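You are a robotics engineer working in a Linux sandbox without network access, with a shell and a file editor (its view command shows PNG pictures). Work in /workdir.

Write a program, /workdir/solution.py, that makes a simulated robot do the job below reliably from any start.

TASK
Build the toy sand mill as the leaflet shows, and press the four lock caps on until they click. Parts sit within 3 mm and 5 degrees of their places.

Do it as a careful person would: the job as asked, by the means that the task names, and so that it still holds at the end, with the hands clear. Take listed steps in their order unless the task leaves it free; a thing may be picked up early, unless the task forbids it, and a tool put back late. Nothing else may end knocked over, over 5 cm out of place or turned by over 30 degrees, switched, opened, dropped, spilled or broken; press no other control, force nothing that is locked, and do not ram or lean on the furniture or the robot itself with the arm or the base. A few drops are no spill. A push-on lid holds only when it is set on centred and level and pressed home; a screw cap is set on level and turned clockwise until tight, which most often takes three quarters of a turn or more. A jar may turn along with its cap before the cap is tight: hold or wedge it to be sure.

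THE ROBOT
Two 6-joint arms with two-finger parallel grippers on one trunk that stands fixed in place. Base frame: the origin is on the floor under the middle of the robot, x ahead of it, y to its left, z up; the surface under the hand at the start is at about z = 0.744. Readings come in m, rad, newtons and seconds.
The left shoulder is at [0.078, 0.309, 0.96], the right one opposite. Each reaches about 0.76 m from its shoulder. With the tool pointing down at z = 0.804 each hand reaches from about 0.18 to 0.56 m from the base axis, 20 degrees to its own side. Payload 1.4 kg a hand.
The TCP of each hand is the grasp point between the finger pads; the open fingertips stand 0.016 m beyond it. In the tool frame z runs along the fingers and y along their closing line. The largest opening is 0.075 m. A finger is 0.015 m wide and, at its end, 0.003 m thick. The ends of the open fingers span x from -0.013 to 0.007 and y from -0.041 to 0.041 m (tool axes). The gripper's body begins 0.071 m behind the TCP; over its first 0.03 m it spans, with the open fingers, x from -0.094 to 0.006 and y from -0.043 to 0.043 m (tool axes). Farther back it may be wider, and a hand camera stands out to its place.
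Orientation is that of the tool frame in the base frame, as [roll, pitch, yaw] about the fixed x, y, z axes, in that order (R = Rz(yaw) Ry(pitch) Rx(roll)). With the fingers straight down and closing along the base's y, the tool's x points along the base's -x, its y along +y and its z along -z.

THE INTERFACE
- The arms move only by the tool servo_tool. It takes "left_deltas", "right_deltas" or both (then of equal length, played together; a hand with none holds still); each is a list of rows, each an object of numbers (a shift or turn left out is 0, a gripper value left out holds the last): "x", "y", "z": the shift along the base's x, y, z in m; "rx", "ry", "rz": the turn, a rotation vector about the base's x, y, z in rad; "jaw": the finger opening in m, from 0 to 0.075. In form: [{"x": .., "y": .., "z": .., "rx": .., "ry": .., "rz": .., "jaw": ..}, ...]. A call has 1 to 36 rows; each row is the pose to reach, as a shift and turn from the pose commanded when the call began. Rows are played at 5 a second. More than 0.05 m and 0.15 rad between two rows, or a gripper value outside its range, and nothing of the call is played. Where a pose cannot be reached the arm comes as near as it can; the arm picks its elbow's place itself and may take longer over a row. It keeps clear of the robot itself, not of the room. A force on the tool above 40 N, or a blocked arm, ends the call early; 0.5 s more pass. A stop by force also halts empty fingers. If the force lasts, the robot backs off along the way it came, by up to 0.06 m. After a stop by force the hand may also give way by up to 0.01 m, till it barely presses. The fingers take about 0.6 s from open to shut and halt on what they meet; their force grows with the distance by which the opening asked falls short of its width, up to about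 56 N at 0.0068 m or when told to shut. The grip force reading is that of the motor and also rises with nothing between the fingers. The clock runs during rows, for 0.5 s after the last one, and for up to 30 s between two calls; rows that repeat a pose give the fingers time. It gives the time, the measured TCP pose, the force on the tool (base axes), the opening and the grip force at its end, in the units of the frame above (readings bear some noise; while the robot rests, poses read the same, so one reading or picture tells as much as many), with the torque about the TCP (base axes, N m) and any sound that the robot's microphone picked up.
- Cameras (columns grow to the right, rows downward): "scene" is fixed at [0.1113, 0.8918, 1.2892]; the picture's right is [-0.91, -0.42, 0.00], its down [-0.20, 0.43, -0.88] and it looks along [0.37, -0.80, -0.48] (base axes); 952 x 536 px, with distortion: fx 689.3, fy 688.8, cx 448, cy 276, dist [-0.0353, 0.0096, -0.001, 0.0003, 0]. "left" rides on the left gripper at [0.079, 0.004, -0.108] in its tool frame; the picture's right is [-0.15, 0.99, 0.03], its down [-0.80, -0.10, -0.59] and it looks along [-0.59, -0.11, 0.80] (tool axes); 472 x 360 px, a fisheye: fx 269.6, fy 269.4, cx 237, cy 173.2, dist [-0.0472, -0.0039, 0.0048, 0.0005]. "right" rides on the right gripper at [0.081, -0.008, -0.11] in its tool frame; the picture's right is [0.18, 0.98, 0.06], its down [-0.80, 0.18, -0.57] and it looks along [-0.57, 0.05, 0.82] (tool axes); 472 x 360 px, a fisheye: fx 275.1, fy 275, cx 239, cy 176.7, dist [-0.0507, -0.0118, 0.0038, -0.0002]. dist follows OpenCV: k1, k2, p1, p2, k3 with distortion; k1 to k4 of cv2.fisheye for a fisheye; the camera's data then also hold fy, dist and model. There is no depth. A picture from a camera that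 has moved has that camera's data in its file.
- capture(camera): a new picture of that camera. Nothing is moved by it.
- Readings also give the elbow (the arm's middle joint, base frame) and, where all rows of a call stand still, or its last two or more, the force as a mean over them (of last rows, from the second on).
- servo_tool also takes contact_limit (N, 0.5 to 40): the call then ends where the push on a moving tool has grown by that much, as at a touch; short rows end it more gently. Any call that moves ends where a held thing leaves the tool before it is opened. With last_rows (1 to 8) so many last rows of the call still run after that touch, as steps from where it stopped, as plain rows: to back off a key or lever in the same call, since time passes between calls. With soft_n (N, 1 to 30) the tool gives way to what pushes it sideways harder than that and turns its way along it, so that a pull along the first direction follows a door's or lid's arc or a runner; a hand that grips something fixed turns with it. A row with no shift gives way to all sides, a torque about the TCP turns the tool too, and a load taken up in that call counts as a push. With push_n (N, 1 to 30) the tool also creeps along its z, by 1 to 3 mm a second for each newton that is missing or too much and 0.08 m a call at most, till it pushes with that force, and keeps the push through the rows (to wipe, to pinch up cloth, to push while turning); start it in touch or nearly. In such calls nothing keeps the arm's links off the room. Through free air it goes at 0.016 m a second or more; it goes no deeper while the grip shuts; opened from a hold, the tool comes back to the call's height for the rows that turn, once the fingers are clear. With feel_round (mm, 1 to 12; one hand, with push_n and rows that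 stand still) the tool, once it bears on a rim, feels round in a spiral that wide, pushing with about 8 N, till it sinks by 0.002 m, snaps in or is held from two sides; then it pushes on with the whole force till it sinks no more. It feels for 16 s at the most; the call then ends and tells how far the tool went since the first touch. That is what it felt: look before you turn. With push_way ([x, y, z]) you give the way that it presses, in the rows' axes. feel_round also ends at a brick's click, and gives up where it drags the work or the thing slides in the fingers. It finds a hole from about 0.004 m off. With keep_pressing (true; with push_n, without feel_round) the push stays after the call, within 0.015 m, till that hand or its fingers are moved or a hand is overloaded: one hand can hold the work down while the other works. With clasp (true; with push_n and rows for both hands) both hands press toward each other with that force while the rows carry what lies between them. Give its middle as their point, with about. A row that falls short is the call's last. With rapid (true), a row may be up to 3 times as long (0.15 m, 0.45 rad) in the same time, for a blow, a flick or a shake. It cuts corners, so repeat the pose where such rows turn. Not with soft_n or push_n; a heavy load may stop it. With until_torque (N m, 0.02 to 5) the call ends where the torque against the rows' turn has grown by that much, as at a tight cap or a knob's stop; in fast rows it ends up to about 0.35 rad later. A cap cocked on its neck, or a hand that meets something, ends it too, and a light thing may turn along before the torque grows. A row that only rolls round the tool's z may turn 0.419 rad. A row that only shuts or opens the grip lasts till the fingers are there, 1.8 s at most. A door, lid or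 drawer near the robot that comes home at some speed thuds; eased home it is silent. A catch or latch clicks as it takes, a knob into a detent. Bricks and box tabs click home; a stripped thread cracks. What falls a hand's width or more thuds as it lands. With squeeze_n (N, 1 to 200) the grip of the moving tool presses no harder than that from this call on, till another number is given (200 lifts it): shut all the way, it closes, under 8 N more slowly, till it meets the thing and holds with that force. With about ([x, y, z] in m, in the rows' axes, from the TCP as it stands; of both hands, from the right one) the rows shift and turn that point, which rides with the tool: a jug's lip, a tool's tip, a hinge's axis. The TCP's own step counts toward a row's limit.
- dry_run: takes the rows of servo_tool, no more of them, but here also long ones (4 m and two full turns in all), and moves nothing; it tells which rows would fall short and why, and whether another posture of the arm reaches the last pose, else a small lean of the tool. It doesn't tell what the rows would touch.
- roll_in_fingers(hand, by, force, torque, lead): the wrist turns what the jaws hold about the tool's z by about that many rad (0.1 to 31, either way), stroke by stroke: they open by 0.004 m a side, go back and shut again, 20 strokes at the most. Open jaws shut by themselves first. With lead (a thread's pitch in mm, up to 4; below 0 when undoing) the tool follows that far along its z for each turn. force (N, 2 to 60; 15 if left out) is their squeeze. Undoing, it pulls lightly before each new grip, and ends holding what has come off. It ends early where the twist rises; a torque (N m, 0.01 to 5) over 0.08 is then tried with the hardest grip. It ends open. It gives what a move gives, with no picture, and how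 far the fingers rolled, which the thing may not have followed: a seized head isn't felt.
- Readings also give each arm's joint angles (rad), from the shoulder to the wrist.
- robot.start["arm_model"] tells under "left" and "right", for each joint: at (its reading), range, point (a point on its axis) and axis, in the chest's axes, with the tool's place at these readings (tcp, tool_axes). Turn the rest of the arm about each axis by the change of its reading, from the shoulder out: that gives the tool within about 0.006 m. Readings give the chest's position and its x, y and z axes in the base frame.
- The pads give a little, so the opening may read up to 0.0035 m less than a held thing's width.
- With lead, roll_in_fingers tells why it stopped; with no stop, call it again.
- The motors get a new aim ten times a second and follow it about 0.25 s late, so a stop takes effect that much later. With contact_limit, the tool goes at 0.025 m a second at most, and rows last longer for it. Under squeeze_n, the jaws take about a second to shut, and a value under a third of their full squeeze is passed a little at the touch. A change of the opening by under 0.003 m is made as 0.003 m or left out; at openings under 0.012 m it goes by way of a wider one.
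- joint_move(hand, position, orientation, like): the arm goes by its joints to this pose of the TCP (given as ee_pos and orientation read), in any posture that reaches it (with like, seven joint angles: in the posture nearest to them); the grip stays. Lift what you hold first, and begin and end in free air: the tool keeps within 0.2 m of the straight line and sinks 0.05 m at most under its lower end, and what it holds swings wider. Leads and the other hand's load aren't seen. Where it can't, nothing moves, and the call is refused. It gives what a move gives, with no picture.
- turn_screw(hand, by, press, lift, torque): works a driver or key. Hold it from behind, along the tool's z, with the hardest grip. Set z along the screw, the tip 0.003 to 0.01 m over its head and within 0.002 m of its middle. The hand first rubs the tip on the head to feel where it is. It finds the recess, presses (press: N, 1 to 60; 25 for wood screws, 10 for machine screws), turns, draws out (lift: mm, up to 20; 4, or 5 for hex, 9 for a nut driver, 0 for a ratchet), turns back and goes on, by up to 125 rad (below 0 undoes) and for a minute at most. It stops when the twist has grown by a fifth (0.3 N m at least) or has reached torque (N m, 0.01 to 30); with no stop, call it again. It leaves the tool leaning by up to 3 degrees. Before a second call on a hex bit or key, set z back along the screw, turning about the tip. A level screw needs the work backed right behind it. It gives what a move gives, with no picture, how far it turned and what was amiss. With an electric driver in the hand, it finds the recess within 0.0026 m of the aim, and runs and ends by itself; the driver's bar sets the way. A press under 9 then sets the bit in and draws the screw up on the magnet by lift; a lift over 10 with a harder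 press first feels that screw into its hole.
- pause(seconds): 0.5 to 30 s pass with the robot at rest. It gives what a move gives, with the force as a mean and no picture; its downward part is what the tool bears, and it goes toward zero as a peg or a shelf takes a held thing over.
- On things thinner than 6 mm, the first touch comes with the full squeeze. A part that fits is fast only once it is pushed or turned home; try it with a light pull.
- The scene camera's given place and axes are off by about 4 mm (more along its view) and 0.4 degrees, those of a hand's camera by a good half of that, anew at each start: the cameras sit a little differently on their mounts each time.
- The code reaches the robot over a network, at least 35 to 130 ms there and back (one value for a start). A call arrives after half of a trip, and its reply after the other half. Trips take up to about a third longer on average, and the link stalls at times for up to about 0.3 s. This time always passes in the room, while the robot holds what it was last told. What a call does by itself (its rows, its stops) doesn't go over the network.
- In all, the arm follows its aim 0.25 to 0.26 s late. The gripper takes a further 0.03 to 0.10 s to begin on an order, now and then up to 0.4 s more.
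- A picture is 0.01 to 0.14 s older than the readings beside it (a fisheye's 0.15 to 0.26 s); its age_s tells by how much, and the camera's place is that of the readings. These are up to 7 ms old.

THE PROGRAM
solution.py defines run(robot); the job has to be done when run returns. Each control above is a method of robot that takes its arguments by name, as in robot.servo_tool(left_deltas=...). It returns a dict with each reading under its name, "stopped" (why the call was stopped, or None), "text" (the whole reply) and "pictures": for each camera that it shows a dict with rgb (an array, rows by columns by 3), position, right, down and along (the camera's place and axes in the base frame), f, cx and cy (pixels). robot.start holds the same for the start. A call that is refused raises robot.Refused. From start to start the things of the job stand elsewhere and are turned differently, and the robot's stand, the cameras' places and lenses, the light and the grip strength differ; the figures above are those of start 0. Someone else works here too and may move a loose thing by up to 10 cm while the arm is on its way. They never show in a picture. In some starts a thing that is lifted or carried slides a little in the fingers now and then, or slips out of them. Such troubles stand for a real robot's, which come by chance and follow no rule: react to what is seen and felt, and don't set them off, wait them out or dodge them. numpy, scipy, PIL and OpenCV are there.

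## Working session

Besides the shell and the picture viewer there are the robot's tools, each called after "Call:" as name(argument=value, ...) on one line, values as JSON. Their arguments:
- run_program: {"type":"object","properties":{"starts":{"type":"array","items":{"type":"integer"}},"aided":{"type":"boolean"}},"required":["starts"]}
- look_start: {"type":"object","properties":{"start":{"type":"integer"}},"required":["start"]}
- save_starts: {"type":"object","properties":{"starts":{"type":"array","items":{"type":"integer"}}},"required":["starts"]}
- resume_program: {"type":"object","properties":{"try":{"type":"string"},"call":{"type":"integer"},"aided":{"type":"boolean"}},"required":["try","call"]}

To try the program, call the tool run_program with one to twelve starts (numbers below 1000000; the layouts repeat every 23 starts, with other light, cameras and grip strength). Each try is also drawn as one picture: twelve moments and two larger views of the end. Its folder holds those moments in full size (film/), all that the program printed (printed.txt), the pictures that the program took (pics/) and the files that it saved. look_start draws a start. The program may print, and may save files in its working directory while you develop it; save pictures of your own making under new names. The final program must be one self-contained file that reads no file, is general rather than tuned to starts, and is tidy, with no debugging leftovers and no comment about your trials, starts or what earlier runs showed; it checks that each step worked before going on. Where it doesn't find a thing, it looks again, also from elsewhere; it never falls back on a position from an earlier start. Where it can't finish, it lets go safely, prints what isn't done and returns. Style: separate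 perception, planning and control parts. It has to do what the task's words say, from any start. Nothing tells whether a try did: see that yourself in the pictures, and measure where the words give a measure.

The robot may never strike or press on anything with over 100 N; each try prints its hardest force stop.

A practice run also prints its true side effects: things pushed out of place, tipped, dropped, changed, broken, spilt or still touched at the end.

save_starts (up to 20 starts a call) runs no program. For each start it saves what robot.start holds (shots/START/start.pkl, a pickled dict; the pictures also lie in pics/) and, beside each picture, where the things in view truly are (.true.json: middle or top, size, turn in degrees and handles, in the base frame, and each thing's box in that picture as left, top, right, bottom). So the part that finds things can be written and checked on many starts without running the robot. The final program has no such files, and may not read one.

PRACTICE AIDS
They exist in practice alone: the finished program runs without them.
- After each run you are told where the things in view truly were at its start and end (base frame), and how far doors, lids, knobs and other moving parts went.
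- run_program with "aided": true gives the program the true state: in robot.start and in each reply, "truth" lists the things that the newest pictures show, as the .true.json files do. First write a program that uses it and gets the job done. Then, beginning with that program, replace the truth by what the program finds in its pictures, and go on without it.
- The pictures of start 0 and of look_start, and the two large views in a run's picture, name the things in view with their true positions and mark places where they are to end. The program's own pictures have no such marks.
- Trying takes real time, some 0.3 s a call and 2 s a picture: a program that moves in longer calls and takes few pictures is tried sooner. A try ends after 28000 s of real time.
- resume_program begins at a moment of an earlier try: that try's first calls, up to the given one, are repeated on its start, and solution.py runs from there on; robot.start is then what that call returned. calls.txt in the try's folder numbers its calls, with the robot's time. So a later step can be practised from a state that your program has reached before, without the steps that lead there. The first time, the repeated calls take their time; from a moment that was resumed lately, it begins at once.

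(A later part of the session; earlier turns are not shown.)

```bash
cd /workdir && cat src/g_task.py src/h_run.py
```

```text
# ======================================================================================
# The job: looking around
# ======================================================================================

class Scout:
    """Takes the cameras where they are needed, with one arm over the table at a time."""

    # Azimuth toward the robot's middle, reach, tilt and height of the tool.
    SURVEY = ((0.1, 0.26, 0.1, 0.24), (0.75, 0.28, 0.15, 0.24), (0.65, 0.42, 0.6, 0.24), (0.1, 0.4, 0.6, 0.24),
              (-0.5, 0.38, 0.5, 0.24))
    SEARCH = [(azimuth, reach, tilt, 0.29) for azimuth in (-1.0, -0.45, 0.1, 0.65, 1.1)
              for reach, tilt in ((0.22, 0.2), (0.44, 0.65))][:-1]
    PARKED = (-1.45, 0.2, 0.15, 0.27)

    def __init__(self, rig):
        self.rig, self.world = rig, rig.world
        self.parked, self.absences = set(), collections.Counter()

    def lookout(self, hand, azimuth, reach, tilt, height):
        yaw = rot(EZ * azimuth * (-1 if hand == "left" else 1))
        position = self.rig.arms[hand].kin.origin * [1, 1, 0] + yaw @ [reach, 0, self.world.table_height + height]
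        return pose(position, yaw @ rot(EY * (math.pi - tilt)))

    def go(self, hand, lookout):
        arm = self.rig.arms[hand]
        arm.travel_to(arm.kin.inverse(self.lookout(hand, *lookout)), WIDEST)

    def park(self, hand):
        if hand not in self.parked:
            self.go(hand, self.PARKED)
            self.parked.add(hand)

    def take_arm(self, hand):
        self.park(HANDS[hand == "left"])
        self.parked.discard(hand)
        return self.rig.arms[hand]

    def snap_from(self, hand, lookout):
        self.take_arm(hand)
        self.go(hand, lookout)
        return self.rig.snap(hand)

    def near_views(self, spot, distance):
        """A hand's picture of a spot and one of the scene; then the same from another side."""
        for hand, T in viewpoints(self.world, spot, distance, self.parked):
            self.take_arm(hand).travel(T, WIDEST)
            yield [self.rig.snap(hand), self.rig.snap("scene")]

    def survey(self):
        """Map the parts and calibrate the arms. Gives the spots of the table top."""
        world, rig = self.world, self.rig
        pictures = list(rig.first_pictures)
        for lookouts in (self.SURVEY, self.SEARCH):
            pictures += [self.snap_from(hand, lookout) for hand in HANDS for lookout in lookouts]
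            self.park(HANDS[-1])
            pictures.insert(0, rig.snap("scene"))
            make_map(world, pictures)
            for picture in pictures: dbg_picture(rig, picture, [])  # dev
            dbg("missing", [p.kind for p in world.parts if not p.known], "scale %.4f" % world.scale)  # dev
            if world.base.known:
                return Finder(world, pictures).table_top()
        raise Setback("the mill base isn't to be seen")

    def watch(self, cameras, parts):
        """Update the world from new pictures, and make sure that these parts are there."""
        pictures = [self.rig.snap(camera) for camera in cameras]
        lost = next(track(self.world, pictures, parts), None)
        for picture in pictures: dbg_picture(self.rig, picture, parts)  # dev
        for part, (count, share) in pictures[0].matches.items():
            if part.holder is None and not part.built and count >= 20:
                self.absences[part] = (self.absences[part] + 1) * (share < 0.15)
                part.known = self.absences[part] < 2
                if not part.known: dbg("   ABSENT", part.kind)  # dev
        if lost is not None:
            lost.known = False
            raise Setback(f"the {NAMES[lost.kind]} isn't where it was")

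    def review(self, parts):
        """Look from two sides at where these parts were last. Gives those that aren't there."""
        world, verdicts = self.world, {part: [None if part.known else False] for part in parts}
        watched = [part for part in parts if part is world.base or not part.known]
        for part in watched:
            part.known = True
        spots = np.array([world.where(part)[:3, 3] for part in parts])
        for pictures in self.near_views(spots.mean(0) + 0.02 * EZ, 0.15):
            list(track(world, pictures, watched))
            for picture in pictures: dbg_picture(self.rig, picture, parts)  # dev
            for part in parts:
                verdicts[part].append(shown(pictures, part))
        return [part for part in parts if False in verdicts[part] and True not in verdicts[part]]

    def examine(self, part, spot, pictures):
        """Look for a part near a spot on the table, on whichever side it lies. Adds to the pictures."""
        near = [picture for pair in self.near_views(np.r_[spot[:2], self.world.table_height], 0.13) for picture in pair]
        for picture in near:
            self.world.observe(picture)
        pictures += near
        T = Finder(self.world, near[:3] or pictures).find(part, LEANS[part.kind], 0.62)
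        if T is not None:
            self.world.lay(part, T)
            for picture in near:
                self.world.observe(picture, [part])
        for picture in near: dbg_picture(self.rig, picture, [part])  # dev
        dbg("   examined", part.kind, spot * 1000, part.known, self.world.where(part)[:3, 3] * 1000, round(self.world.where(part)[2, 2], 2))  # dev

    def search(self, part):
        """Look for a lost part from ever more places, beginning where it last was."""
        world, pictures = self.world, [self.rig.snap("scene")]
        world.observe(pictures[0])
        examined = [world.where(part)[:3, 3]]

        def detour(hand, lookout):
            aim = apply(self.lookout(hand, *lookout), [-0.05, 0, 0.3])
            return np.linalg.norm((aim - examined[0])[:2]) + 0.15 * (hand in self.parked)

        self.examine(part, examined[0], pictures)
        lookouts, self.absences[part] = list(itertools.product(HANDS, self.SEARCH)), 0
        while lookouts:
            T = world.where(part) if part.known else Finder(world, pictures).find(part, LEANS[part.kind], 0.55)
            if T is not None and np.linalg.norm((examined - T[:3, 3])[:, :2], axis=1).min() > 0.08 and len(examined) < 5:
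                part.known = False
                examined.append(T[:3, 3])
                self.examine(part, T[:3, 3], pictures)
            if part.known:
                return
            lookouts.sort(key=lambda choice: -detour(*choice))
            pictures.append(self.snap_from(*lookouts.pop()))
            world.observe(pictures[-1])
            dbg_picture(self.rig, pictures[-1], [])  # dev


# ======================================================================================
# The job: handling one part
# ======================================================================================

class Handler:
    """Picks up, slides, sets down and fits parts, and checks each of these."""

    EMPTY_GAP, DRAG_FORCE, LEE = 0.0004, 5.0, 0.0006
    DITHER = np.array([(0, 0, 0), (0, 0, 0), (0, 1, 0), (0, -1, 0), (1, 0, 0), (-1, 0, 0)]) * 0.0012
    FORCES = {"cap": (6, 14, 22, 30, 36), "short": (5, 10), "tall": (5, 10), "deck": (4, 8), "big": (3,), "small": (3,)}
    PADS = 0.01 * EZ

    def __init__(self, rig, scout):
        self.rig, self.world, self.scout = rig, rig.world, scout
        self.low_arm, self.picked_at = None, None

    def reach_for(self, arm, part, hold):
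        """Bring the fingers to a hold, guided by the hand's camera."""
        target = lambda lift: self.world.where(part) @ shifted(hold.T, lift * hold.way)
        planned = target(0)
        arm.travel(target(0.045), hold.opening(PICK_SLACK))
        self.scout.watch([arm.hand], [part])
        if apart(target(0), planned) > 0.008:
            raise Setback(f"the {NAMES[part.kind]} has moved")
        self.low_arm = arm
        arm.glide(target(0.002))
        self.scout.watch([arm.hand], [part])
        dbg("   seen", arm.miss(target(0), self.PADS) * 1000)  # dev
        if np.linalg.norm(arm.miss(target(0), self.PADS)[:3]) > 0.012:
            raise Setback(f"the fingers don't get to the {NAMES[part.kind]}")
        arm.settle(target(0), self.PADS, np.array([1, 1, 1.3, 0.04, 0.04, 0.03]), 0.0016)

    def grasp(self, arm, part, hold):
        self.picked_at = arm.tool
        arm.grip()
        dbg("   gap %.1f of %.1f" % (arm.gap * 1000, hold.width * 1000))  # dev
        if arm.gap < self.EMPTY_GAP or abs(arm.gap + PAD_GIVE - hold.width) > 0.004:
            part.known = False
            raise Setback(f"the fingers missed the {NAMES[part.kind]}")

    def pick(self, arm, part, hold):
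        self.reach_for(arm, part, hold)
        aimed = self.world.where(part) @ hold.T
        self.grasp(arm, part, hold)
        across = arm.tool[:3, 1]
        centred = shifted(aimed, across * (across @ (arm.tool - aimed)[:3, 3]))
        self.world.attach(part, arm.hand, centred @ inverse(hold.seated), pivot=self.PADS)
        self.rise(0.03)
        before = part.node.guess().T  # dev
        self.scout.watch([arm.hand, "scene"], [part])
        dbg("   in hand", difference(part.node.guess().T, before) * 1000, "gap %.1f" % (arm.gap * 1000))  # dev
        if apart(inverse(part.node.guess().T), hold.seated) > 0.009:
            raise Setback(f"the {NAMES[part.kind]} has shifted in the fingers")

    def slide(self, arm, part, hold, goal):
        """Move a part over the table, gripped or hooked."""
        world = self.world
        self.reach_for(arm, part, hold)
        if hold.width:
            self.grasp(arm, part, hold)
        in_hand = inverse(arm.tool) @ world.where(part)
        arm.glide(goal @ inverse(in_hand), 0.004, free=False, force=0 if hold.width else self.DRAG_FORCE)
        world.lay(part, pose((arm.tool @ in_hand)[:3, 3], goal[:3, :3]), 4.0)
        if hold.width:
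            arm.open(hold.opening(RELEASE_SLACK))
        self.rise()
        self.scout.watch([arm.hand, "scene"], [part])
        dbg("   slid", difference(world.where(part), goal) * 1000)  # dev

    def lower_and_open(self, arm, T):
        if np.linalg.norm((T - arm.tool)[:3, 3]) > 0.01:
            arm.travel(shifted(T, 0.025 * EZ))
            self.low_arm = arm
            arm.glide(T, 0.005, free=False)
        self.low_arm = arm
        arm.open(arm.gap + PAD_GIVE + RELEASE_SLACK)

    def set_down(self, arm, part, goal):
        """A part that is let go leaning tips by itself, and has to be found anew."""
        world = self.world
        self.lower_and_open(arm, shifted(goal @ inverse(part.node.guess().T), -0.001 * EZ))
        world.lay(part, pose(world.where(part)[:3, 3], goal[:3, :3]))
        part.known = lean_of(part.kind, goal) < 0.05
        self.rise()
        if part.known:
            self.scout.watch([arm.hand], [part])

    def fit(self, arm, part, seat, turn):
        """Put the held part into its seat and let go. Tells whether it went in."""
        world = self.world
        watched = [part, world.base] + [below.part for below, _ in seat.anchors]
        watch = lambda: self.scout.watch([arm.hand, "scene"], watched)
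        target = lambda offset: seat.actual(world) @ pose(offset) @ turn @ inverse(part.node.guess().T)
        arm.travel(target((seat.entry + 0.025) * EZ))
        planned = target(0 * EZ)
        for dither in self.DITHER:
            watch()
            if apart(target(0 * EZ), planned) > 0.008:
                raise Setback(f"the {NAMES[part.kind]} or its seat has shifted")
            self.low_arm = arm
            aim = dither + self.lee(arm, part) @ seat.actual(world)[:3, :3]
            arm.glide(target(aim + (seat.entry + 0.004) * EZ))
            self.line_up(arm, part, lambda: target(aim + (seat.entry + 0.003) * EZ), watch)
            if (self.push_in(arm, part, seat, target(aim)) if part.kind in self.FORCES else
                    self.ease_in(arm, part, seat, target, aim, watch)):
                break
            arm.glide(shifted(arm.tool, 0.018 * EZ), free=False)
            self.shake(watched)
        else:
            return False
        T = world.where(part)
        if part.kind in Seat.BY_FEEL:
            seat.fill(part)
            T = seat.actual(world)
        world.attach(part, world.base, T, 2.0)
        self.shake(watched)
        arm.open(arm.gap + PAD_GIVE + RELEASE_SLACK)
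        self.rise()
        watch()
        dbg("   RESULT", difference(world.where(part), seat.nominal(world) @ turn) * 1000, np.array(seat.offset(world, part)) * [1000, 1000, 57.3]); dbg_truth(self, part)  # dev
        return True

    def lee(self, arm, part):
        """A part that lands on a pin is pushed the way that the arm yields, so it's aimed a little to the other side."""
        pinned = part.kind in FRAMES + ("deck", "cap")
        return -self.LEE * pinned * unit(arm.yielding(part.node.guess().T[:3, 3]) * [1, 1, 0])

    @staticmethod
    def gauge(part, height):
        """The held part's place on the tool, and how much its misses along and about each axis matter."""
        return part.node.guess().T[:3, 3], np.array([1, 1, height, 0.03, 0.03, 0.005 if part.kind in ROUND else 0.04])

    def line_up(self, arm, part, target, watch, free=True):
        """Correct the held part's pose until the cameras agree that it's right."""
        focus, weights = self.gauge(part, 0.3 if free else 0.5)
        for _ in range(4):
            arm.settle(target(), focus, weights, 0.0009, free)
            watch()
            dbg("   seen", arm.miss(target(), focus) * 1000)  # dev
            if np.linalg.norm(arm.miss(target(), focus) * weights) < 0.0012:
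                break

    def push_in(self, arm, part, seat, home):
        """Lower the part and press. Tells whether it went home: a cap must click."""
        (focus, weights), clicks = self.gauge(part, 0.3), self.rig.clicks
        arm.nudge(home, focus, weights, free=False)
        dbg("   in", arm.miss(home, focus) * 1000, arm.force)  # dev
        height = lambda: -arm.miss(home, focus)[2]
        clicked = lambda: part.kind == "cap" and self.rig.clicks > clicks
        for force in self.FORCES[part.kind]:
            astray = np.linalg.norm(arm.miss(home, focus)[:2]) > 0.004
            if clicked() or astray or (force > 6 and height() > seat.entry - 0.003):
                return clicked()
            arm.press(force, focus, np.clip(height(), 0, 0.004))
            dbg("   push", force, arm.miss(home, focus) * 1000, arm.force)  # dev
            if part.kind != "cap" and height() < 0.002:
                break
        return clicked() if part.kind == "cap" else height() < 0.0035

    def ease_in(self, arm, part, seat, target, aim, watch):
        """Lower a part that has play in its seat, and centre it just before it bears. Tells whether it is down."""
        focus, weights = self.gauge(part, 0.3)
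        height = lambda: -arm.miss(target(aim), focus)[2]
        arm.nudge(target(aim + 0.001 * EZ), focus, weights, free=False)
        dbg("   in", arm.miss(target(aim), focus) * 1000, arm.force)  # dev
        if height() < 0.7 * seat.entry:
            self.line_up(arm, part, lambda: target(seat.centring(self.world) + 0.001 * EZ), watch, free=False)
        return height() < 0.003

    @staticmethod
    def shake(parts):
        """Parts that have touched each other may have moved a little."""
        for part in set(parts):
            part.node.loosen(part.play() * (0.25 if part.holder is None else 0.5))

    def rise(self, height=0.04):
        """Lift the hand that is down at the work, if there is one."""
        arm, self.low_arm = self.low_arm, None
        if arm is not None:
            arm.glide(shifted(arm.tool, height * EZ), free=False)

    def put_back(self):
        """Let go of what a hand holds, at the place that it was taken from."""
        for hand, arm in self.rig.arms.items():
            if arm.gripping:
                self.lower_and_open(arm, self.picked_at if arm.gap > self.EMPTY_GAP else arm.tool)
            for part in self.world.parts:
                if part.holder == hand:
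                    self.world.lose(part)
        self.rise()

    def recover(self, seat):
        """After a setback: get clear of the work, and keep only a grip that is known to be good."""
        world = self.world
        for part in [part for part in world.parts if part.holder in HANDS]:
            arm = self.rig.arms[part.holder]
            if arm.gripping and arm.gap > self.EMPTY_GAP:
                self.rise()
                if part.known:
                    return
            elif part.kind == seat.kind and np.linalg.norm((seat.actual(world) - world.where(part))[:2, 3]) < 0.02:
                world.attach(part, world.base, seat.actual(world), 3.0)
                part.known = False
        self.put_back()


# ======================================================================================
# The job: building the mill
# ======================================================================================

class Builder:
    """Works through the leaflet, one checked move at a time."""

    MOST_ROUNDS, MOST_SETBACKS = 110, 10

    def __init__(self, robot):
        self.rig = Rig(robot)
        self.world, self.scout = self.rig.world, Scout(self.rig)
        self.handler, self.seats = Handler(self.rig, self.scout), leaflet(self.world.base)
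        self.foreman, self.regrip, self.inspected = None, False, False
        self.setbacks, self.vain_searches = collections.Counter(), collections.Counter()

    def open_seat(self):
        return next((seat for seat in self.seats if seat.part is None), None)

    def mill(self):
        return [part for part in self.world.parts if self.world.base in (part, part.holder)]

    def attempt(self, action, *arguments):
        try:
            action(*arguments)
            return True
        except (Setback, self.rig.robot.Refused) as setback:
            print("Setback:", setback)
            dbg("SETBACK", setback)  # dev
            return False

    def build(self):
        for _ in range(self.MOST_ROUNDS):
            seat = self.open_seat()
            if self.inspected or self.setbacks[seat] >= self.MOST_SETBACKS:
                return
            self.setbacks[seat] += not self.attempt(self.work_toward, seat)

    def work_toward(self, seat):
        """Do the one thing that is due to get this seat filled, or with none left, to be sure of the mill."""
        self.handler.recover(seat)
        dbg_checkpoint(self)  # dev
        if self.foreman is None:
            self.foreman = Foreman(self.world, self.seats, self.scout.survey())
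        elif seat is None or not all(part.known for part in self.mill()):
            self.inspect()
        elif self.missing(seat):
            self.search(self.missing(seat)[0])
        else:
            move, self.regrip = self.foreman.next_move(seat, self.regrip), False
            if move is None:
                self.handler.put_back()
                self.doubt(seat.kind)
                raise Setback(f"no way is seen to fit a {NAMES[seat.kind]}")
            dbg_move(self, move)  # dev
            try:
                self.carry_out(move, seat)
            except Setback:
                move.part.mishaps[move.hand].append(self.world.where(move.hand))
                raise

    def missing(self, seat):
        """Lost parts that are worth a search now: once when they get lost, and again when their turn comes."""
        busy = any(self.world.held(hand) for hand in HANDS)
        return [part for part in self.world.parts
                if not (part.known or busy) and self.vain_searches[part] < 1 + (part.kind == seat.kind)]

    def search(self, part):
        self.scout.search(part)
        self.vain_searches[part] = 0 if part.known else self.vain_searches[part] + 1

    def doubt(self, kind):
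        """Have the loose parts of this kind looked at again."""
        for part in self.world.known():
            part.known = part.built or part.kind != kind

    def carry_out(self, move, seat):
        handler, part, turn = self.handler, move.part, inverse(seat.actual(self.world)) @ move.goal
        arm = self.scout.take_arm(move.hand)
        if move.action == "slide":
            handler.slide(arm, part, move.hold, move.goal)
            return
        if part.holder != move.hand:
            handler.pick(arm, part, move.hold)
        if move.action == "relay":
            handler.set_down(arm, part, move.goal)
        elif not handler.fit(arm, part, seat, turn):
            self.regrip = True
            raise Setback(f"the {NAMES[part.kind]} doesn't go in")
        elif self.accepts(seat, part):
            seat.fill(part)
        elif not part.built:
            part.known = False
            raise Setback(f"the {NAMES[part.kind]} doesn't seem to sit right")

    def accepts(self, seat, part):
        """Whether a part sits right. The hopper has play and carries the sieve, so it gets some tries to be central."""
        central = seat.kind != "hopper" or self.setbacks[seat] > 2 or seat.offset(self.world, part)[0] < 0.002
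        return central and seat.holds(self.world, part)

    def inspect(self):
        """Look the mill over. A part is taken to be gone only if nothing holds it down."""
        world = self.world
        self.handler.put_back()
        gone = self.scout.review(self.mill())
        dbg("   INSPECT gone", [p.kind for p in gone], [(s.kind, np.array(s.offset(world, s.part)) * [1000, 1000, 57.3]) for s in self.seats if s.part])  # dev
        if world.base in gone:
            world.base.known = False
            self.scout.search(world.base)
            raise Setback("the mill base has moved")
        due = self.open_seat()
        for seat in reversed(self.seats):
            held_down = seat.kind == "cap" or any(other.part and other.spot[2] > seat.spot[2] for other in self.seats)
            if seat.part and not held_down and (seat.part in gone or not seat.holds(world, seat.part)):
                seat.part.built, seat.part = False, None
        for part in [part for part in self.mill() if not part.built]:
            if part in gone:
                world.lose(part)
            elif due is self.open_seat() and due.kind == part.kind not in Seat.BY_FEEL and self.accepts(due, part):
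                due.fill(part)
        self.inspected = self.open_seat() is None

    def finish(self):
        """Let go, take the hands clear, and tell how things stand."""
        def clear_away():
            self.handler.recover(self.open_seat())
            self.handler.put_back()
            for hand in HANDS:
                self.scout.park(hand)

        any(self.attempt(clear_away) for _ in range(3))
        undone = [NAMES[seat.kind] for seat in self.seats if seat.part is None]
        doubtful = [NAMES[seat.kind] for seat in self.seats
                    if seat.part and seat.kind not in Seat.BY_FEEL and not seat.holds(self.world, seat.part)]
        print("Not fitted: " + ", ".join(undone) if undone else "The sand mill is built, and all four caps clicked.")
        if doubtful:
            print("May not sit exactly in place: " + ", ".join(doubtful))
        dbg("NOT DONE" if undone else "DONE", undone, doubtful)  # dev


def run(robot):
    builder = Builder(robot)
    builder.build()
    builder.finish()
```

```bash
cd /workdir && sed -n 1,290p src/e_plan.py
```

```text
# ======================================================================================
# Planning: where the parts belong
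# ======================================================================================

class Seat:
    """A part's place in the mill: its spot over the base (mm), and the points of other seats that carry it."""

    ENTRY = {"short": PIN_HEIGHT, "tall": PIN_HEIGHT, "big": 14.0, "small": 14.0, "deck": PIN_HEIGHT + DECK_SINK,
             "cap": PIN_HEIGHT - DECK_THICKNESS, "hopper": COLLAR_TOP - DECK_THICKNESS,
             "sieve": HOPPER_HEIGHT - LEDGE_HEIGHT}
    # Sideways, in height and in angle. Wheels and the sieve are seen less well, and sit either home or far off.
    TOLERANCES = collections.defaultdict(lambda: (0.003, 0.003, 0.07), big=(0.0045, 0.004, 0.07),
                                         small=(0.0045, 0.004, 0.07), sieve=(0.0045, 0.004, 0.1))
    # Whether these are home is told by the hand that fits them, better than by pictures.
    BY_FEEL = ("cap", "sieve")

    def __init__(self, kind, spot, anchors):
        self.kind, self.spot, self.anchors, self.part = kind, np.array(spot, float), anchors, None
        self.entry = self.ENTRY.get(kind, 0) * MM

    def nominal(self, world):
        return world.where(world.base) @ pose(self.spot * MM * world.scale)

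    def actual(self, world):
        """The pose that fits the carrying parts as they really stand."""
        T, size = self.nominal(world), MM * world.scale
        if any(seat.part is None for seat, _ in self.anchors):
            return T
        wanted = np.array([(x, y, self.spot[2]) - self.spot for _, (x, y) in self.anchors]) * size
        found = np.array([apply(inverse(T) @ world.where(seat.part), point + (self.spot - seat.spot) * size)
                          for (seat, _), point in zip(self.anchors, wanted)])
        a, b = wanted - wanted.mean(0), found - found.mean(0)
        turn = rot(EZ * math.atan2(np.cross(a, b)[:, 2].sum(), (a * b).sum() + 1e-9))
        return T @ pose(found.mean(0) - turn @ wanted.mean(0), turn)

    def centring(self, world):
        """The shift that takes a part with play in this seat half way back to the mill's middle."""
        return (inverse(self.actual(world)) @ self.nominal(world))[:3, 3] * [0.5, 0.5, 0]

    def offset(self, world, part):
        """How far a part is from this seat: sideways, in height and in angle, leaving out turns that don't matter."""
        T = inverse(self.actual(world)) @ world.where(part)
        axes = [1] if self.kind in WHEELS else [2] if self.kind in ROUND else [0, 1, 2]
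        return np.array([np.linalg.norm(T[:2, 3]), abs(T[2, 3]), math.acos(min(np.abs(np.diag(T)[axes]).min(), 1))])

    def holds(self, world, part):
        return bool(np.all(self.offset(world, part) < self.TOLERANCES[self.kind]))

    def fill(self, part):
        self.part, part.built = part, True


def leaflet(base):
    """The seats in the order of the leaflet's steps."""
    ground = Seat("base", (0, 0, 0), [])
    ground.part = base
    seats, below, z = [], {1: ground, -1: ground}, PLATE_HEIGHT
    for frame, wheel in zip(FRAMES, WHEELS):
        below = {j: Seat(frame, (0, j * PIN_Y, z), [(below[j], (i * PIN_X, j * PIN_Y)) for i in (1, -1)]) for j in below}
        axle = Seat(wheel, (0, 0, z + BAR_TOP[frame] + AXLE_RADIUS), [(below[j], (0, j * PIN_Y)) for j in below])
        seats += [below[1], below[-1], axle]
        z += POST_HEIGHT[frame]
    pins = [(below[j], (i * PIN_X, j * PIN_Y)) for i, j in CORNERS]
    deck = Seat("deck", (0, 0, z - DECK_SINK), pins)
    caps = [Seat("cap", (x, y, z + DECK_THICKNESS), [(frame, (x, y))]) for frame, (x, y) in pins]
    hopper = Seat("hopper", (0, 0, z + DECK_THICKNESS + 1.2), [(deck, (0, 0))])
    return seats + [deck] + caps + [hopper, Seat("sieve", hopper.spot + LEDGE_HEIGHT * EZ, [(hopper, (0, 0))])]


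# ======================================================================================
# Planning: room to move
# ======================================================================================

class Obstacles:
    """The table, the beam that carries the arms and some parts at given poses, as points."""

    FAR = 0.03
    BEAM = MM * np.array([(x, y, z) for y in range(-BEAM_HALF, BEAM_HALF + 1, 10)
                          for x, z in [(BEAM_FRONT, z) for z in range(BEAM_FOOT, BEAM_TOP, 20)]
                          + [(x, BEAM_TOP) for x in range(BEAM_FRONT, 50, -20)]])

    def __init__(self, world, scene):
        self.world, self.table = world, world.table_height
        self.points = np.vstack([self.BEAM] + [apply(T, part.shape.skin * world.scale) for part, T in scene])
        self.tree = cKDTree(self.points)

    def distance(self, shape, T, scale=1.0):
        near = self.tree.query_ball_point(apply(T, shape.centre * scale), shape.radius * scale + self.FAR)
        local = apply(inverse(T), self.points[near]) / scale
        local = local[((local > shape.low - self.FAR) & (local < shape.high + self.FAR)).all(1)]
        return min(shape.distance(local).min() * scale, self.FAR) if len(local) else self.FAR

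    def height(self, shape, T, scale=1.0):
        return (shape.corners @ T[2, :3]).min() * scale + T[2, 3] - self.table

    def finger_room(self, tool, opening):
        return min(self.distance(SHAPES["finger+"], tool @ pose(EY * opening / 2)),
                   self.distance(SHAPES["finger-"], tool @ pose(-EY * opening / 2)))

    def finger_height(self, tool, opening):
        return min(self.height(SHAPES["finger+"], tool @ pose(EY * opening / 2)),
                   self.height(SHAPES["finger-"], tool @ pose(-EY * opening / 2)))

    def room(self, hand, tool, opening, q=None):
        """The least distance between the arm and the obstacles; its bulky bodies count as 4 mm nearer."""
        arm = self.world.arms[hand]
        read, points, _ = arm.kin.chain(arm.true_joints(tool) if q is None else q)
        elbow, wrist, centre = apply(tool @ inverse(read), points[2:5])
        bodies = [("palm", tool), ("bracket", tool), ("wrist", pose(wrist, turning(EZ, centre - wrist))),
                  ("link", pose(elbow, turning(EZ, wrist - elbow)))]
        bulk = min(min(self.distance(SHAPES[kind], T) - 0.004, self.height(SHAPES[kind], T)) for kind, T in bodies)
        return min(bulk, self.finger_room(tool, opening))


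def joint_line(a, b, step=0.07):
    return list(np.linspace(a, b, int(np.abs((b - a) * [1, 1, 1, 0.7, 0.6, 0.5]).max() / step) + 2)[1:])


def route(world, hand, goal, opening):
    """Joint angles along a way to the goal's joint angles: up, across and down, as low as is safe."""
    arm, start = world.arms[hand], world.postures[hand].joints
    obstacles = Obstacles(world, [(part, T) for part, T in world.scene() if part.holder != hand])
    load = [(part.shape, part.node.guess().T) for part in world.known() if part.holder == hand]

    def room(q):
        tool = arm.tool(q).T
        rooms = [obstacles.room(hand, tool, opening, q), tool[2, 3] - (0.02 if load else 0.11) - obstacles.table]
        for shape, T in load:
            rooms += [obstacles.distance(shape, tool @ T, world.scale), obstacles.height(shape, tool @ T, world.scale)]
        return min(rooms)

    def rise(q, height):
        way, T = [q], arm.kin.forward(q)
        while T[2, 3] < height - 0.01:
            T = shifted(T, 0.02 * EZ)
            way.append(arm.kin.nearest(T))
        return way

    best = (-np.inf, None)
    lowest = min(arm.kin.forward(q)[2, 3] for q in (start, goal))
    for height in np.arange(lowest, max(lowest, obstacles.table + 0.36) + 0.01, 0.04):
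        up, down = rise(start, height), rise(goal, height)[::-1]
        across = joint_line(up[-1], down[0])
        least = min(room(q) for q in [up[-1]] + across)
        best = max(best, (least, up[1:] + across + down[1:]), key=lambda b: b[0])
        if least > 0.022:
            break
    return best[1]


def viewpoints(world, spot, distance, parked):
    """Up to two hands with tool poses from which their cameras see a spot from near by and from different sides."""
    obstacles, views = Obstacles(world, world.scene()), []
    for hand, swing, tilt, extra in itertools.product(HANDS, (-0.9, -0.45, 0, 0.45, 0.9), (-0.3, 0, 0.25, 0.5, 0.75),
                                                      (0, 0.05, 0.12, 0.22)):
        arm = world.arms[hand]
        x, y, _ = spot - arm.kin.origin
        turn = rot(EZ * (math.atan2(y, x) + swing)) @ rot(EY * (math.pi - tilt))
        T = pose(spot - turn @ [-0.03, 0, distance + extra], turn)
        if (T[0, 3] > 0.2 and T[2, 3] > obstacles.table + 0.12 and arm.slack(T) > 0.15
                and obstacles.room(hand, T, WIDEST) > 0.024):
            views.append((6 * extra + abs(tilt - 0.3) + 0.5 * (hand in parked), hand, T, turn @ [-0.4, 0, 0.9]))
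    pairs = itertools.combinations(views, 2)
    return [view[1:3] for view in min(pairs, key=lambda p: p[0][0] + p[1][0] + p[0][3] @ p[1][3], default=views)]


# ======================================================================================
# Planning: how to hold a part, and where to take it
# ======================================================================================

PICK_SLACK, RELEASE_SLACK, WIDEST, PAD_GIVE = 0.02, 0.011, 0.075, 0.001
TILTS = np.radians([-45, -37, -30, -22, -12, 0, 10, 20, 30, 38, 45, 50, 55, 60, 64, 68, 72, 76, 80])
Handle = collections.namedtuple("Handle", "point axis is_round width overlap cost skews", defaults=[(0,)])
Move = collections.namedtuple("Move", "cost part hand hold goal action")


class Hold(collections.namedtuple("Hold", "T width cost way seated")):
    """The tool's pose in a part's frame before and after the fingers shut, and the side that it comes from.
    Without a width, the shut fingers only hook the part."""

    def opening(self, slack):
        return min(self.width + slack, WIDEST) if self.width else 0.0


def handles(kind):
    """Places to grip, in mm. The fingertips go past the point by the overlap."""
    if kind == "base":
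        for i, j in CORNERS:
            yield Handle((i * PIN_X, j * PIN_Y, PLATE_HEIGHT + 7), EZ, True, 2 * PIN_RADIUS, 4.5, 0)
    elif kind in FRAMES:
        yield Handle((0, 0, BAR_TOP[kind] - 6), EY, False, 9.5, 11, 0)
        for side in (1, -1):
            yield Handle((side * PIN_X, 0, POST_HEIGHT[kind] - 12), EZ, True, 2 * POST_RADIUS, 7, 2)
            yield Handle((side * PIN_X, 0, POST_HEIGHT[kind] + 7), EZ, True, 2 * PIN_RADIUS, 5.5, 12)
    elif kind in WHEELS:
        yield Handle((0, 0, 0), EY, False, 2 * DRUM_HALF, -5 - DRUM_RADIUS[kind] / 4, 0)
        for side in (1, -1):
            yield Handle((0, side * 38, 0), EY, True, 2 * AXLE_RADIUS, 8, 8, (0, 0.4, -0.4))
    elif kind == "hopper":
        yield Handle((0, 0, SPOUT_HEIGHT / 2), EZ, True, 2 * SPOUT_RADIUS, 4, 3)
        for way in level(unit(circle(1, 24)), 0):
            yield Handle((HOPPER_RADIUS - 1) * way + HOPPER_HEIGHT * EZ, way, False, HOPPER_WALL, 4.2, 0)
    elif kind == "sieve":
        yield Handle((0, 0, 15), EZ, True, 2 * KNOB_RADIUS, 8.5, 0)
        yield Handle((0, 0, 1), EZ, True, 2 * SIEVE_RADIUS, 8, 3)
    elif kind == "cap":
        yield Handle((0, 0, 8), EZ, True, 2 * CAP_RADIUS, 5.7, 0)
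        yield Handle((0, 0, CAP_HEIGHT / 2), EZ, False, CAP_HEIGHT, 6.5, 3)
    else:
        yield Handle((0, 0, COLLAR_TOP - 4), EZ, True, 2 * COLLAR_RADIUS, 8.5, 0)


def tool_turn(line, up, tilt):
    """Tool axes with this closing line, tilted about it from pointing down; and that downward direction."""
    down = unit(line * (up @ line) - up)
    back, cos, sin = skew(line) @ down, math.cos(tilt), math.sin(tilt)
    return np.array([cos * back + sin * down, line, cos * down - sin * back]).T, down


def holds(kind, up, scale):
    """Ways to hold a part with a level closing line; up is given in the part's frame."""
    found = []
    for point, axis, is_round, width, overlap, cost, skews in handles(kind):
        if not is_round:
            lines = [axis, -axis] if abs(axis @ up) < 0.4 else []
        elif abs(axis @ up) > 0.9:
            lines = [rot(axis * k * math.pi / 12) @ EX for k in range(24)]
        else:
            lines = [unit(np.cross(axis, up)) * side for side in (1, -1)]
        point, way = np.array(point) * scale * MM, EZ if width == HOPPER_WALL else up
        for line, tilt in itertools.product(lines, TILTS):
            R, down = tool_turn(line, way, tilt)
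            sink = overlap - 6 * math.cos(tilt) - TIP_HALF * abs(math.sin(tilt))
            tip = overlap * R[:, 2] if overlap < 0 else 6 * R[:, 2] + sink * down
            T = pose((tip - TIP_LENGTH * R[:, 2]) * MM, R)
            hold = Hold(pose(point) @ T, width * MM * scale, cost, way, pose(point) @ T)
            found += [hold._replace(T=pose(point, rot(up * angle)) @ T, cost=cost + 15 * abs(angle)) for angle in skews]
    return found


def hooks(kind, up, away, scale):
    """Ways to lay the flank of the shut fingers over an edge of a low part, with the tips pointing this way."""
    if up[2] > 0.9:
        edges = {"cap": [((CAP_HEIGHT - 4) * EZ + (CAP_RADIUS - 4) * away, 4)],
                 "sieve": [((KNOB_TOP - 1.5) * EZ + (KNOB_RADIUS - 1.5) * away, 1.5)],
                 "deck": [(COLLAR_TOP * EZ - (COLLAR_RADIUS - 2.5) * away, 0)]}.get(kind, [])
    elif kind in FRAMES:
        edges = [(np.array([x, 0, z]), POST_RADIUS) for x in (PIN_X, -PIN_X) for z in (8, POST_HEIGHT[kind] - 8)]
    else:
        edges = [(CAP_HEIGHT / 2 * EZ, CAP_RADIUS)] * (kind == "cap")
    found = []
    for (centre, radius), tilt, overlap, side in itertools.product(edges, TILTS[TILTS > 0.6], (10, 6, 3), (1, -1)):
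        R = tool_turn(unit(np.cross(up, away)), up, tilt)[0]
        T = pose((centre * scale - R @ [2.8 + 0.19 * overlap + radius, 0, TIP_LENGTH - overlap]) * MM,
                 R @ rot(EZ * side * math.pi / 2))
        found.append(Hold(T, 0.0, 15 * tilt + 2 * (10 - overlap), up, T))
    return found


class Planner:
    """Plans moves for one part, held or not, in a scene: a list of parts with their poses."""

    RELAY_COST, DRAG = 2.0, 0.05
    RIGHTING = {"cap": (0, 12, 25), "hopper": (0, 12), "sieve": (40, 60)}

    def __init__(self, world, part, scene):
        self.world, self.part, self.T = world, part, world.where(part)
        self.others = Obstacles(world, [(other, T) for other, T in scene if other is not part])
        self.own = Obstacles(world, [(part, np.eye(4))])
        self.rooms, self.fits = {}, {}
        if part.holder in HANDS:
            T = inverse(part.node.guess().T)
            hold = Hold(T, world.postures[part.holder].gap + PAD_GIVE, 0.0, EZ, T)
            self.hands, self.options, self.fits[T.tobytes()] = [part.holder], [hold], True
        else:
            self.hands, self.options = HANDS, holds(part.kind, self.T[2, :3], world.scale)

    @property
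    def upright(self):
        return lean_of(self.part.kind, self.T) < 0.4

    def effort(self, hand, tools, weight=1.0):
        """The cost of reaching a stack of tool poses from above. It grows near limits, with odd tilts, near earlier
        mishaps, and as the arm stretches, which makes fine moves unsure."""
        arm = self.world.arms[hand]
        q = arm.true_joints(tools)
        slack = np.minimum(arm.slack(tools), arm.slack(pose(0.025 * weight * EZ) @ tools) + 0.02)
        tilt = np.degrees(np.arctan2(-tools[..., 2, 0], -tools[..., 2, 2]))
```

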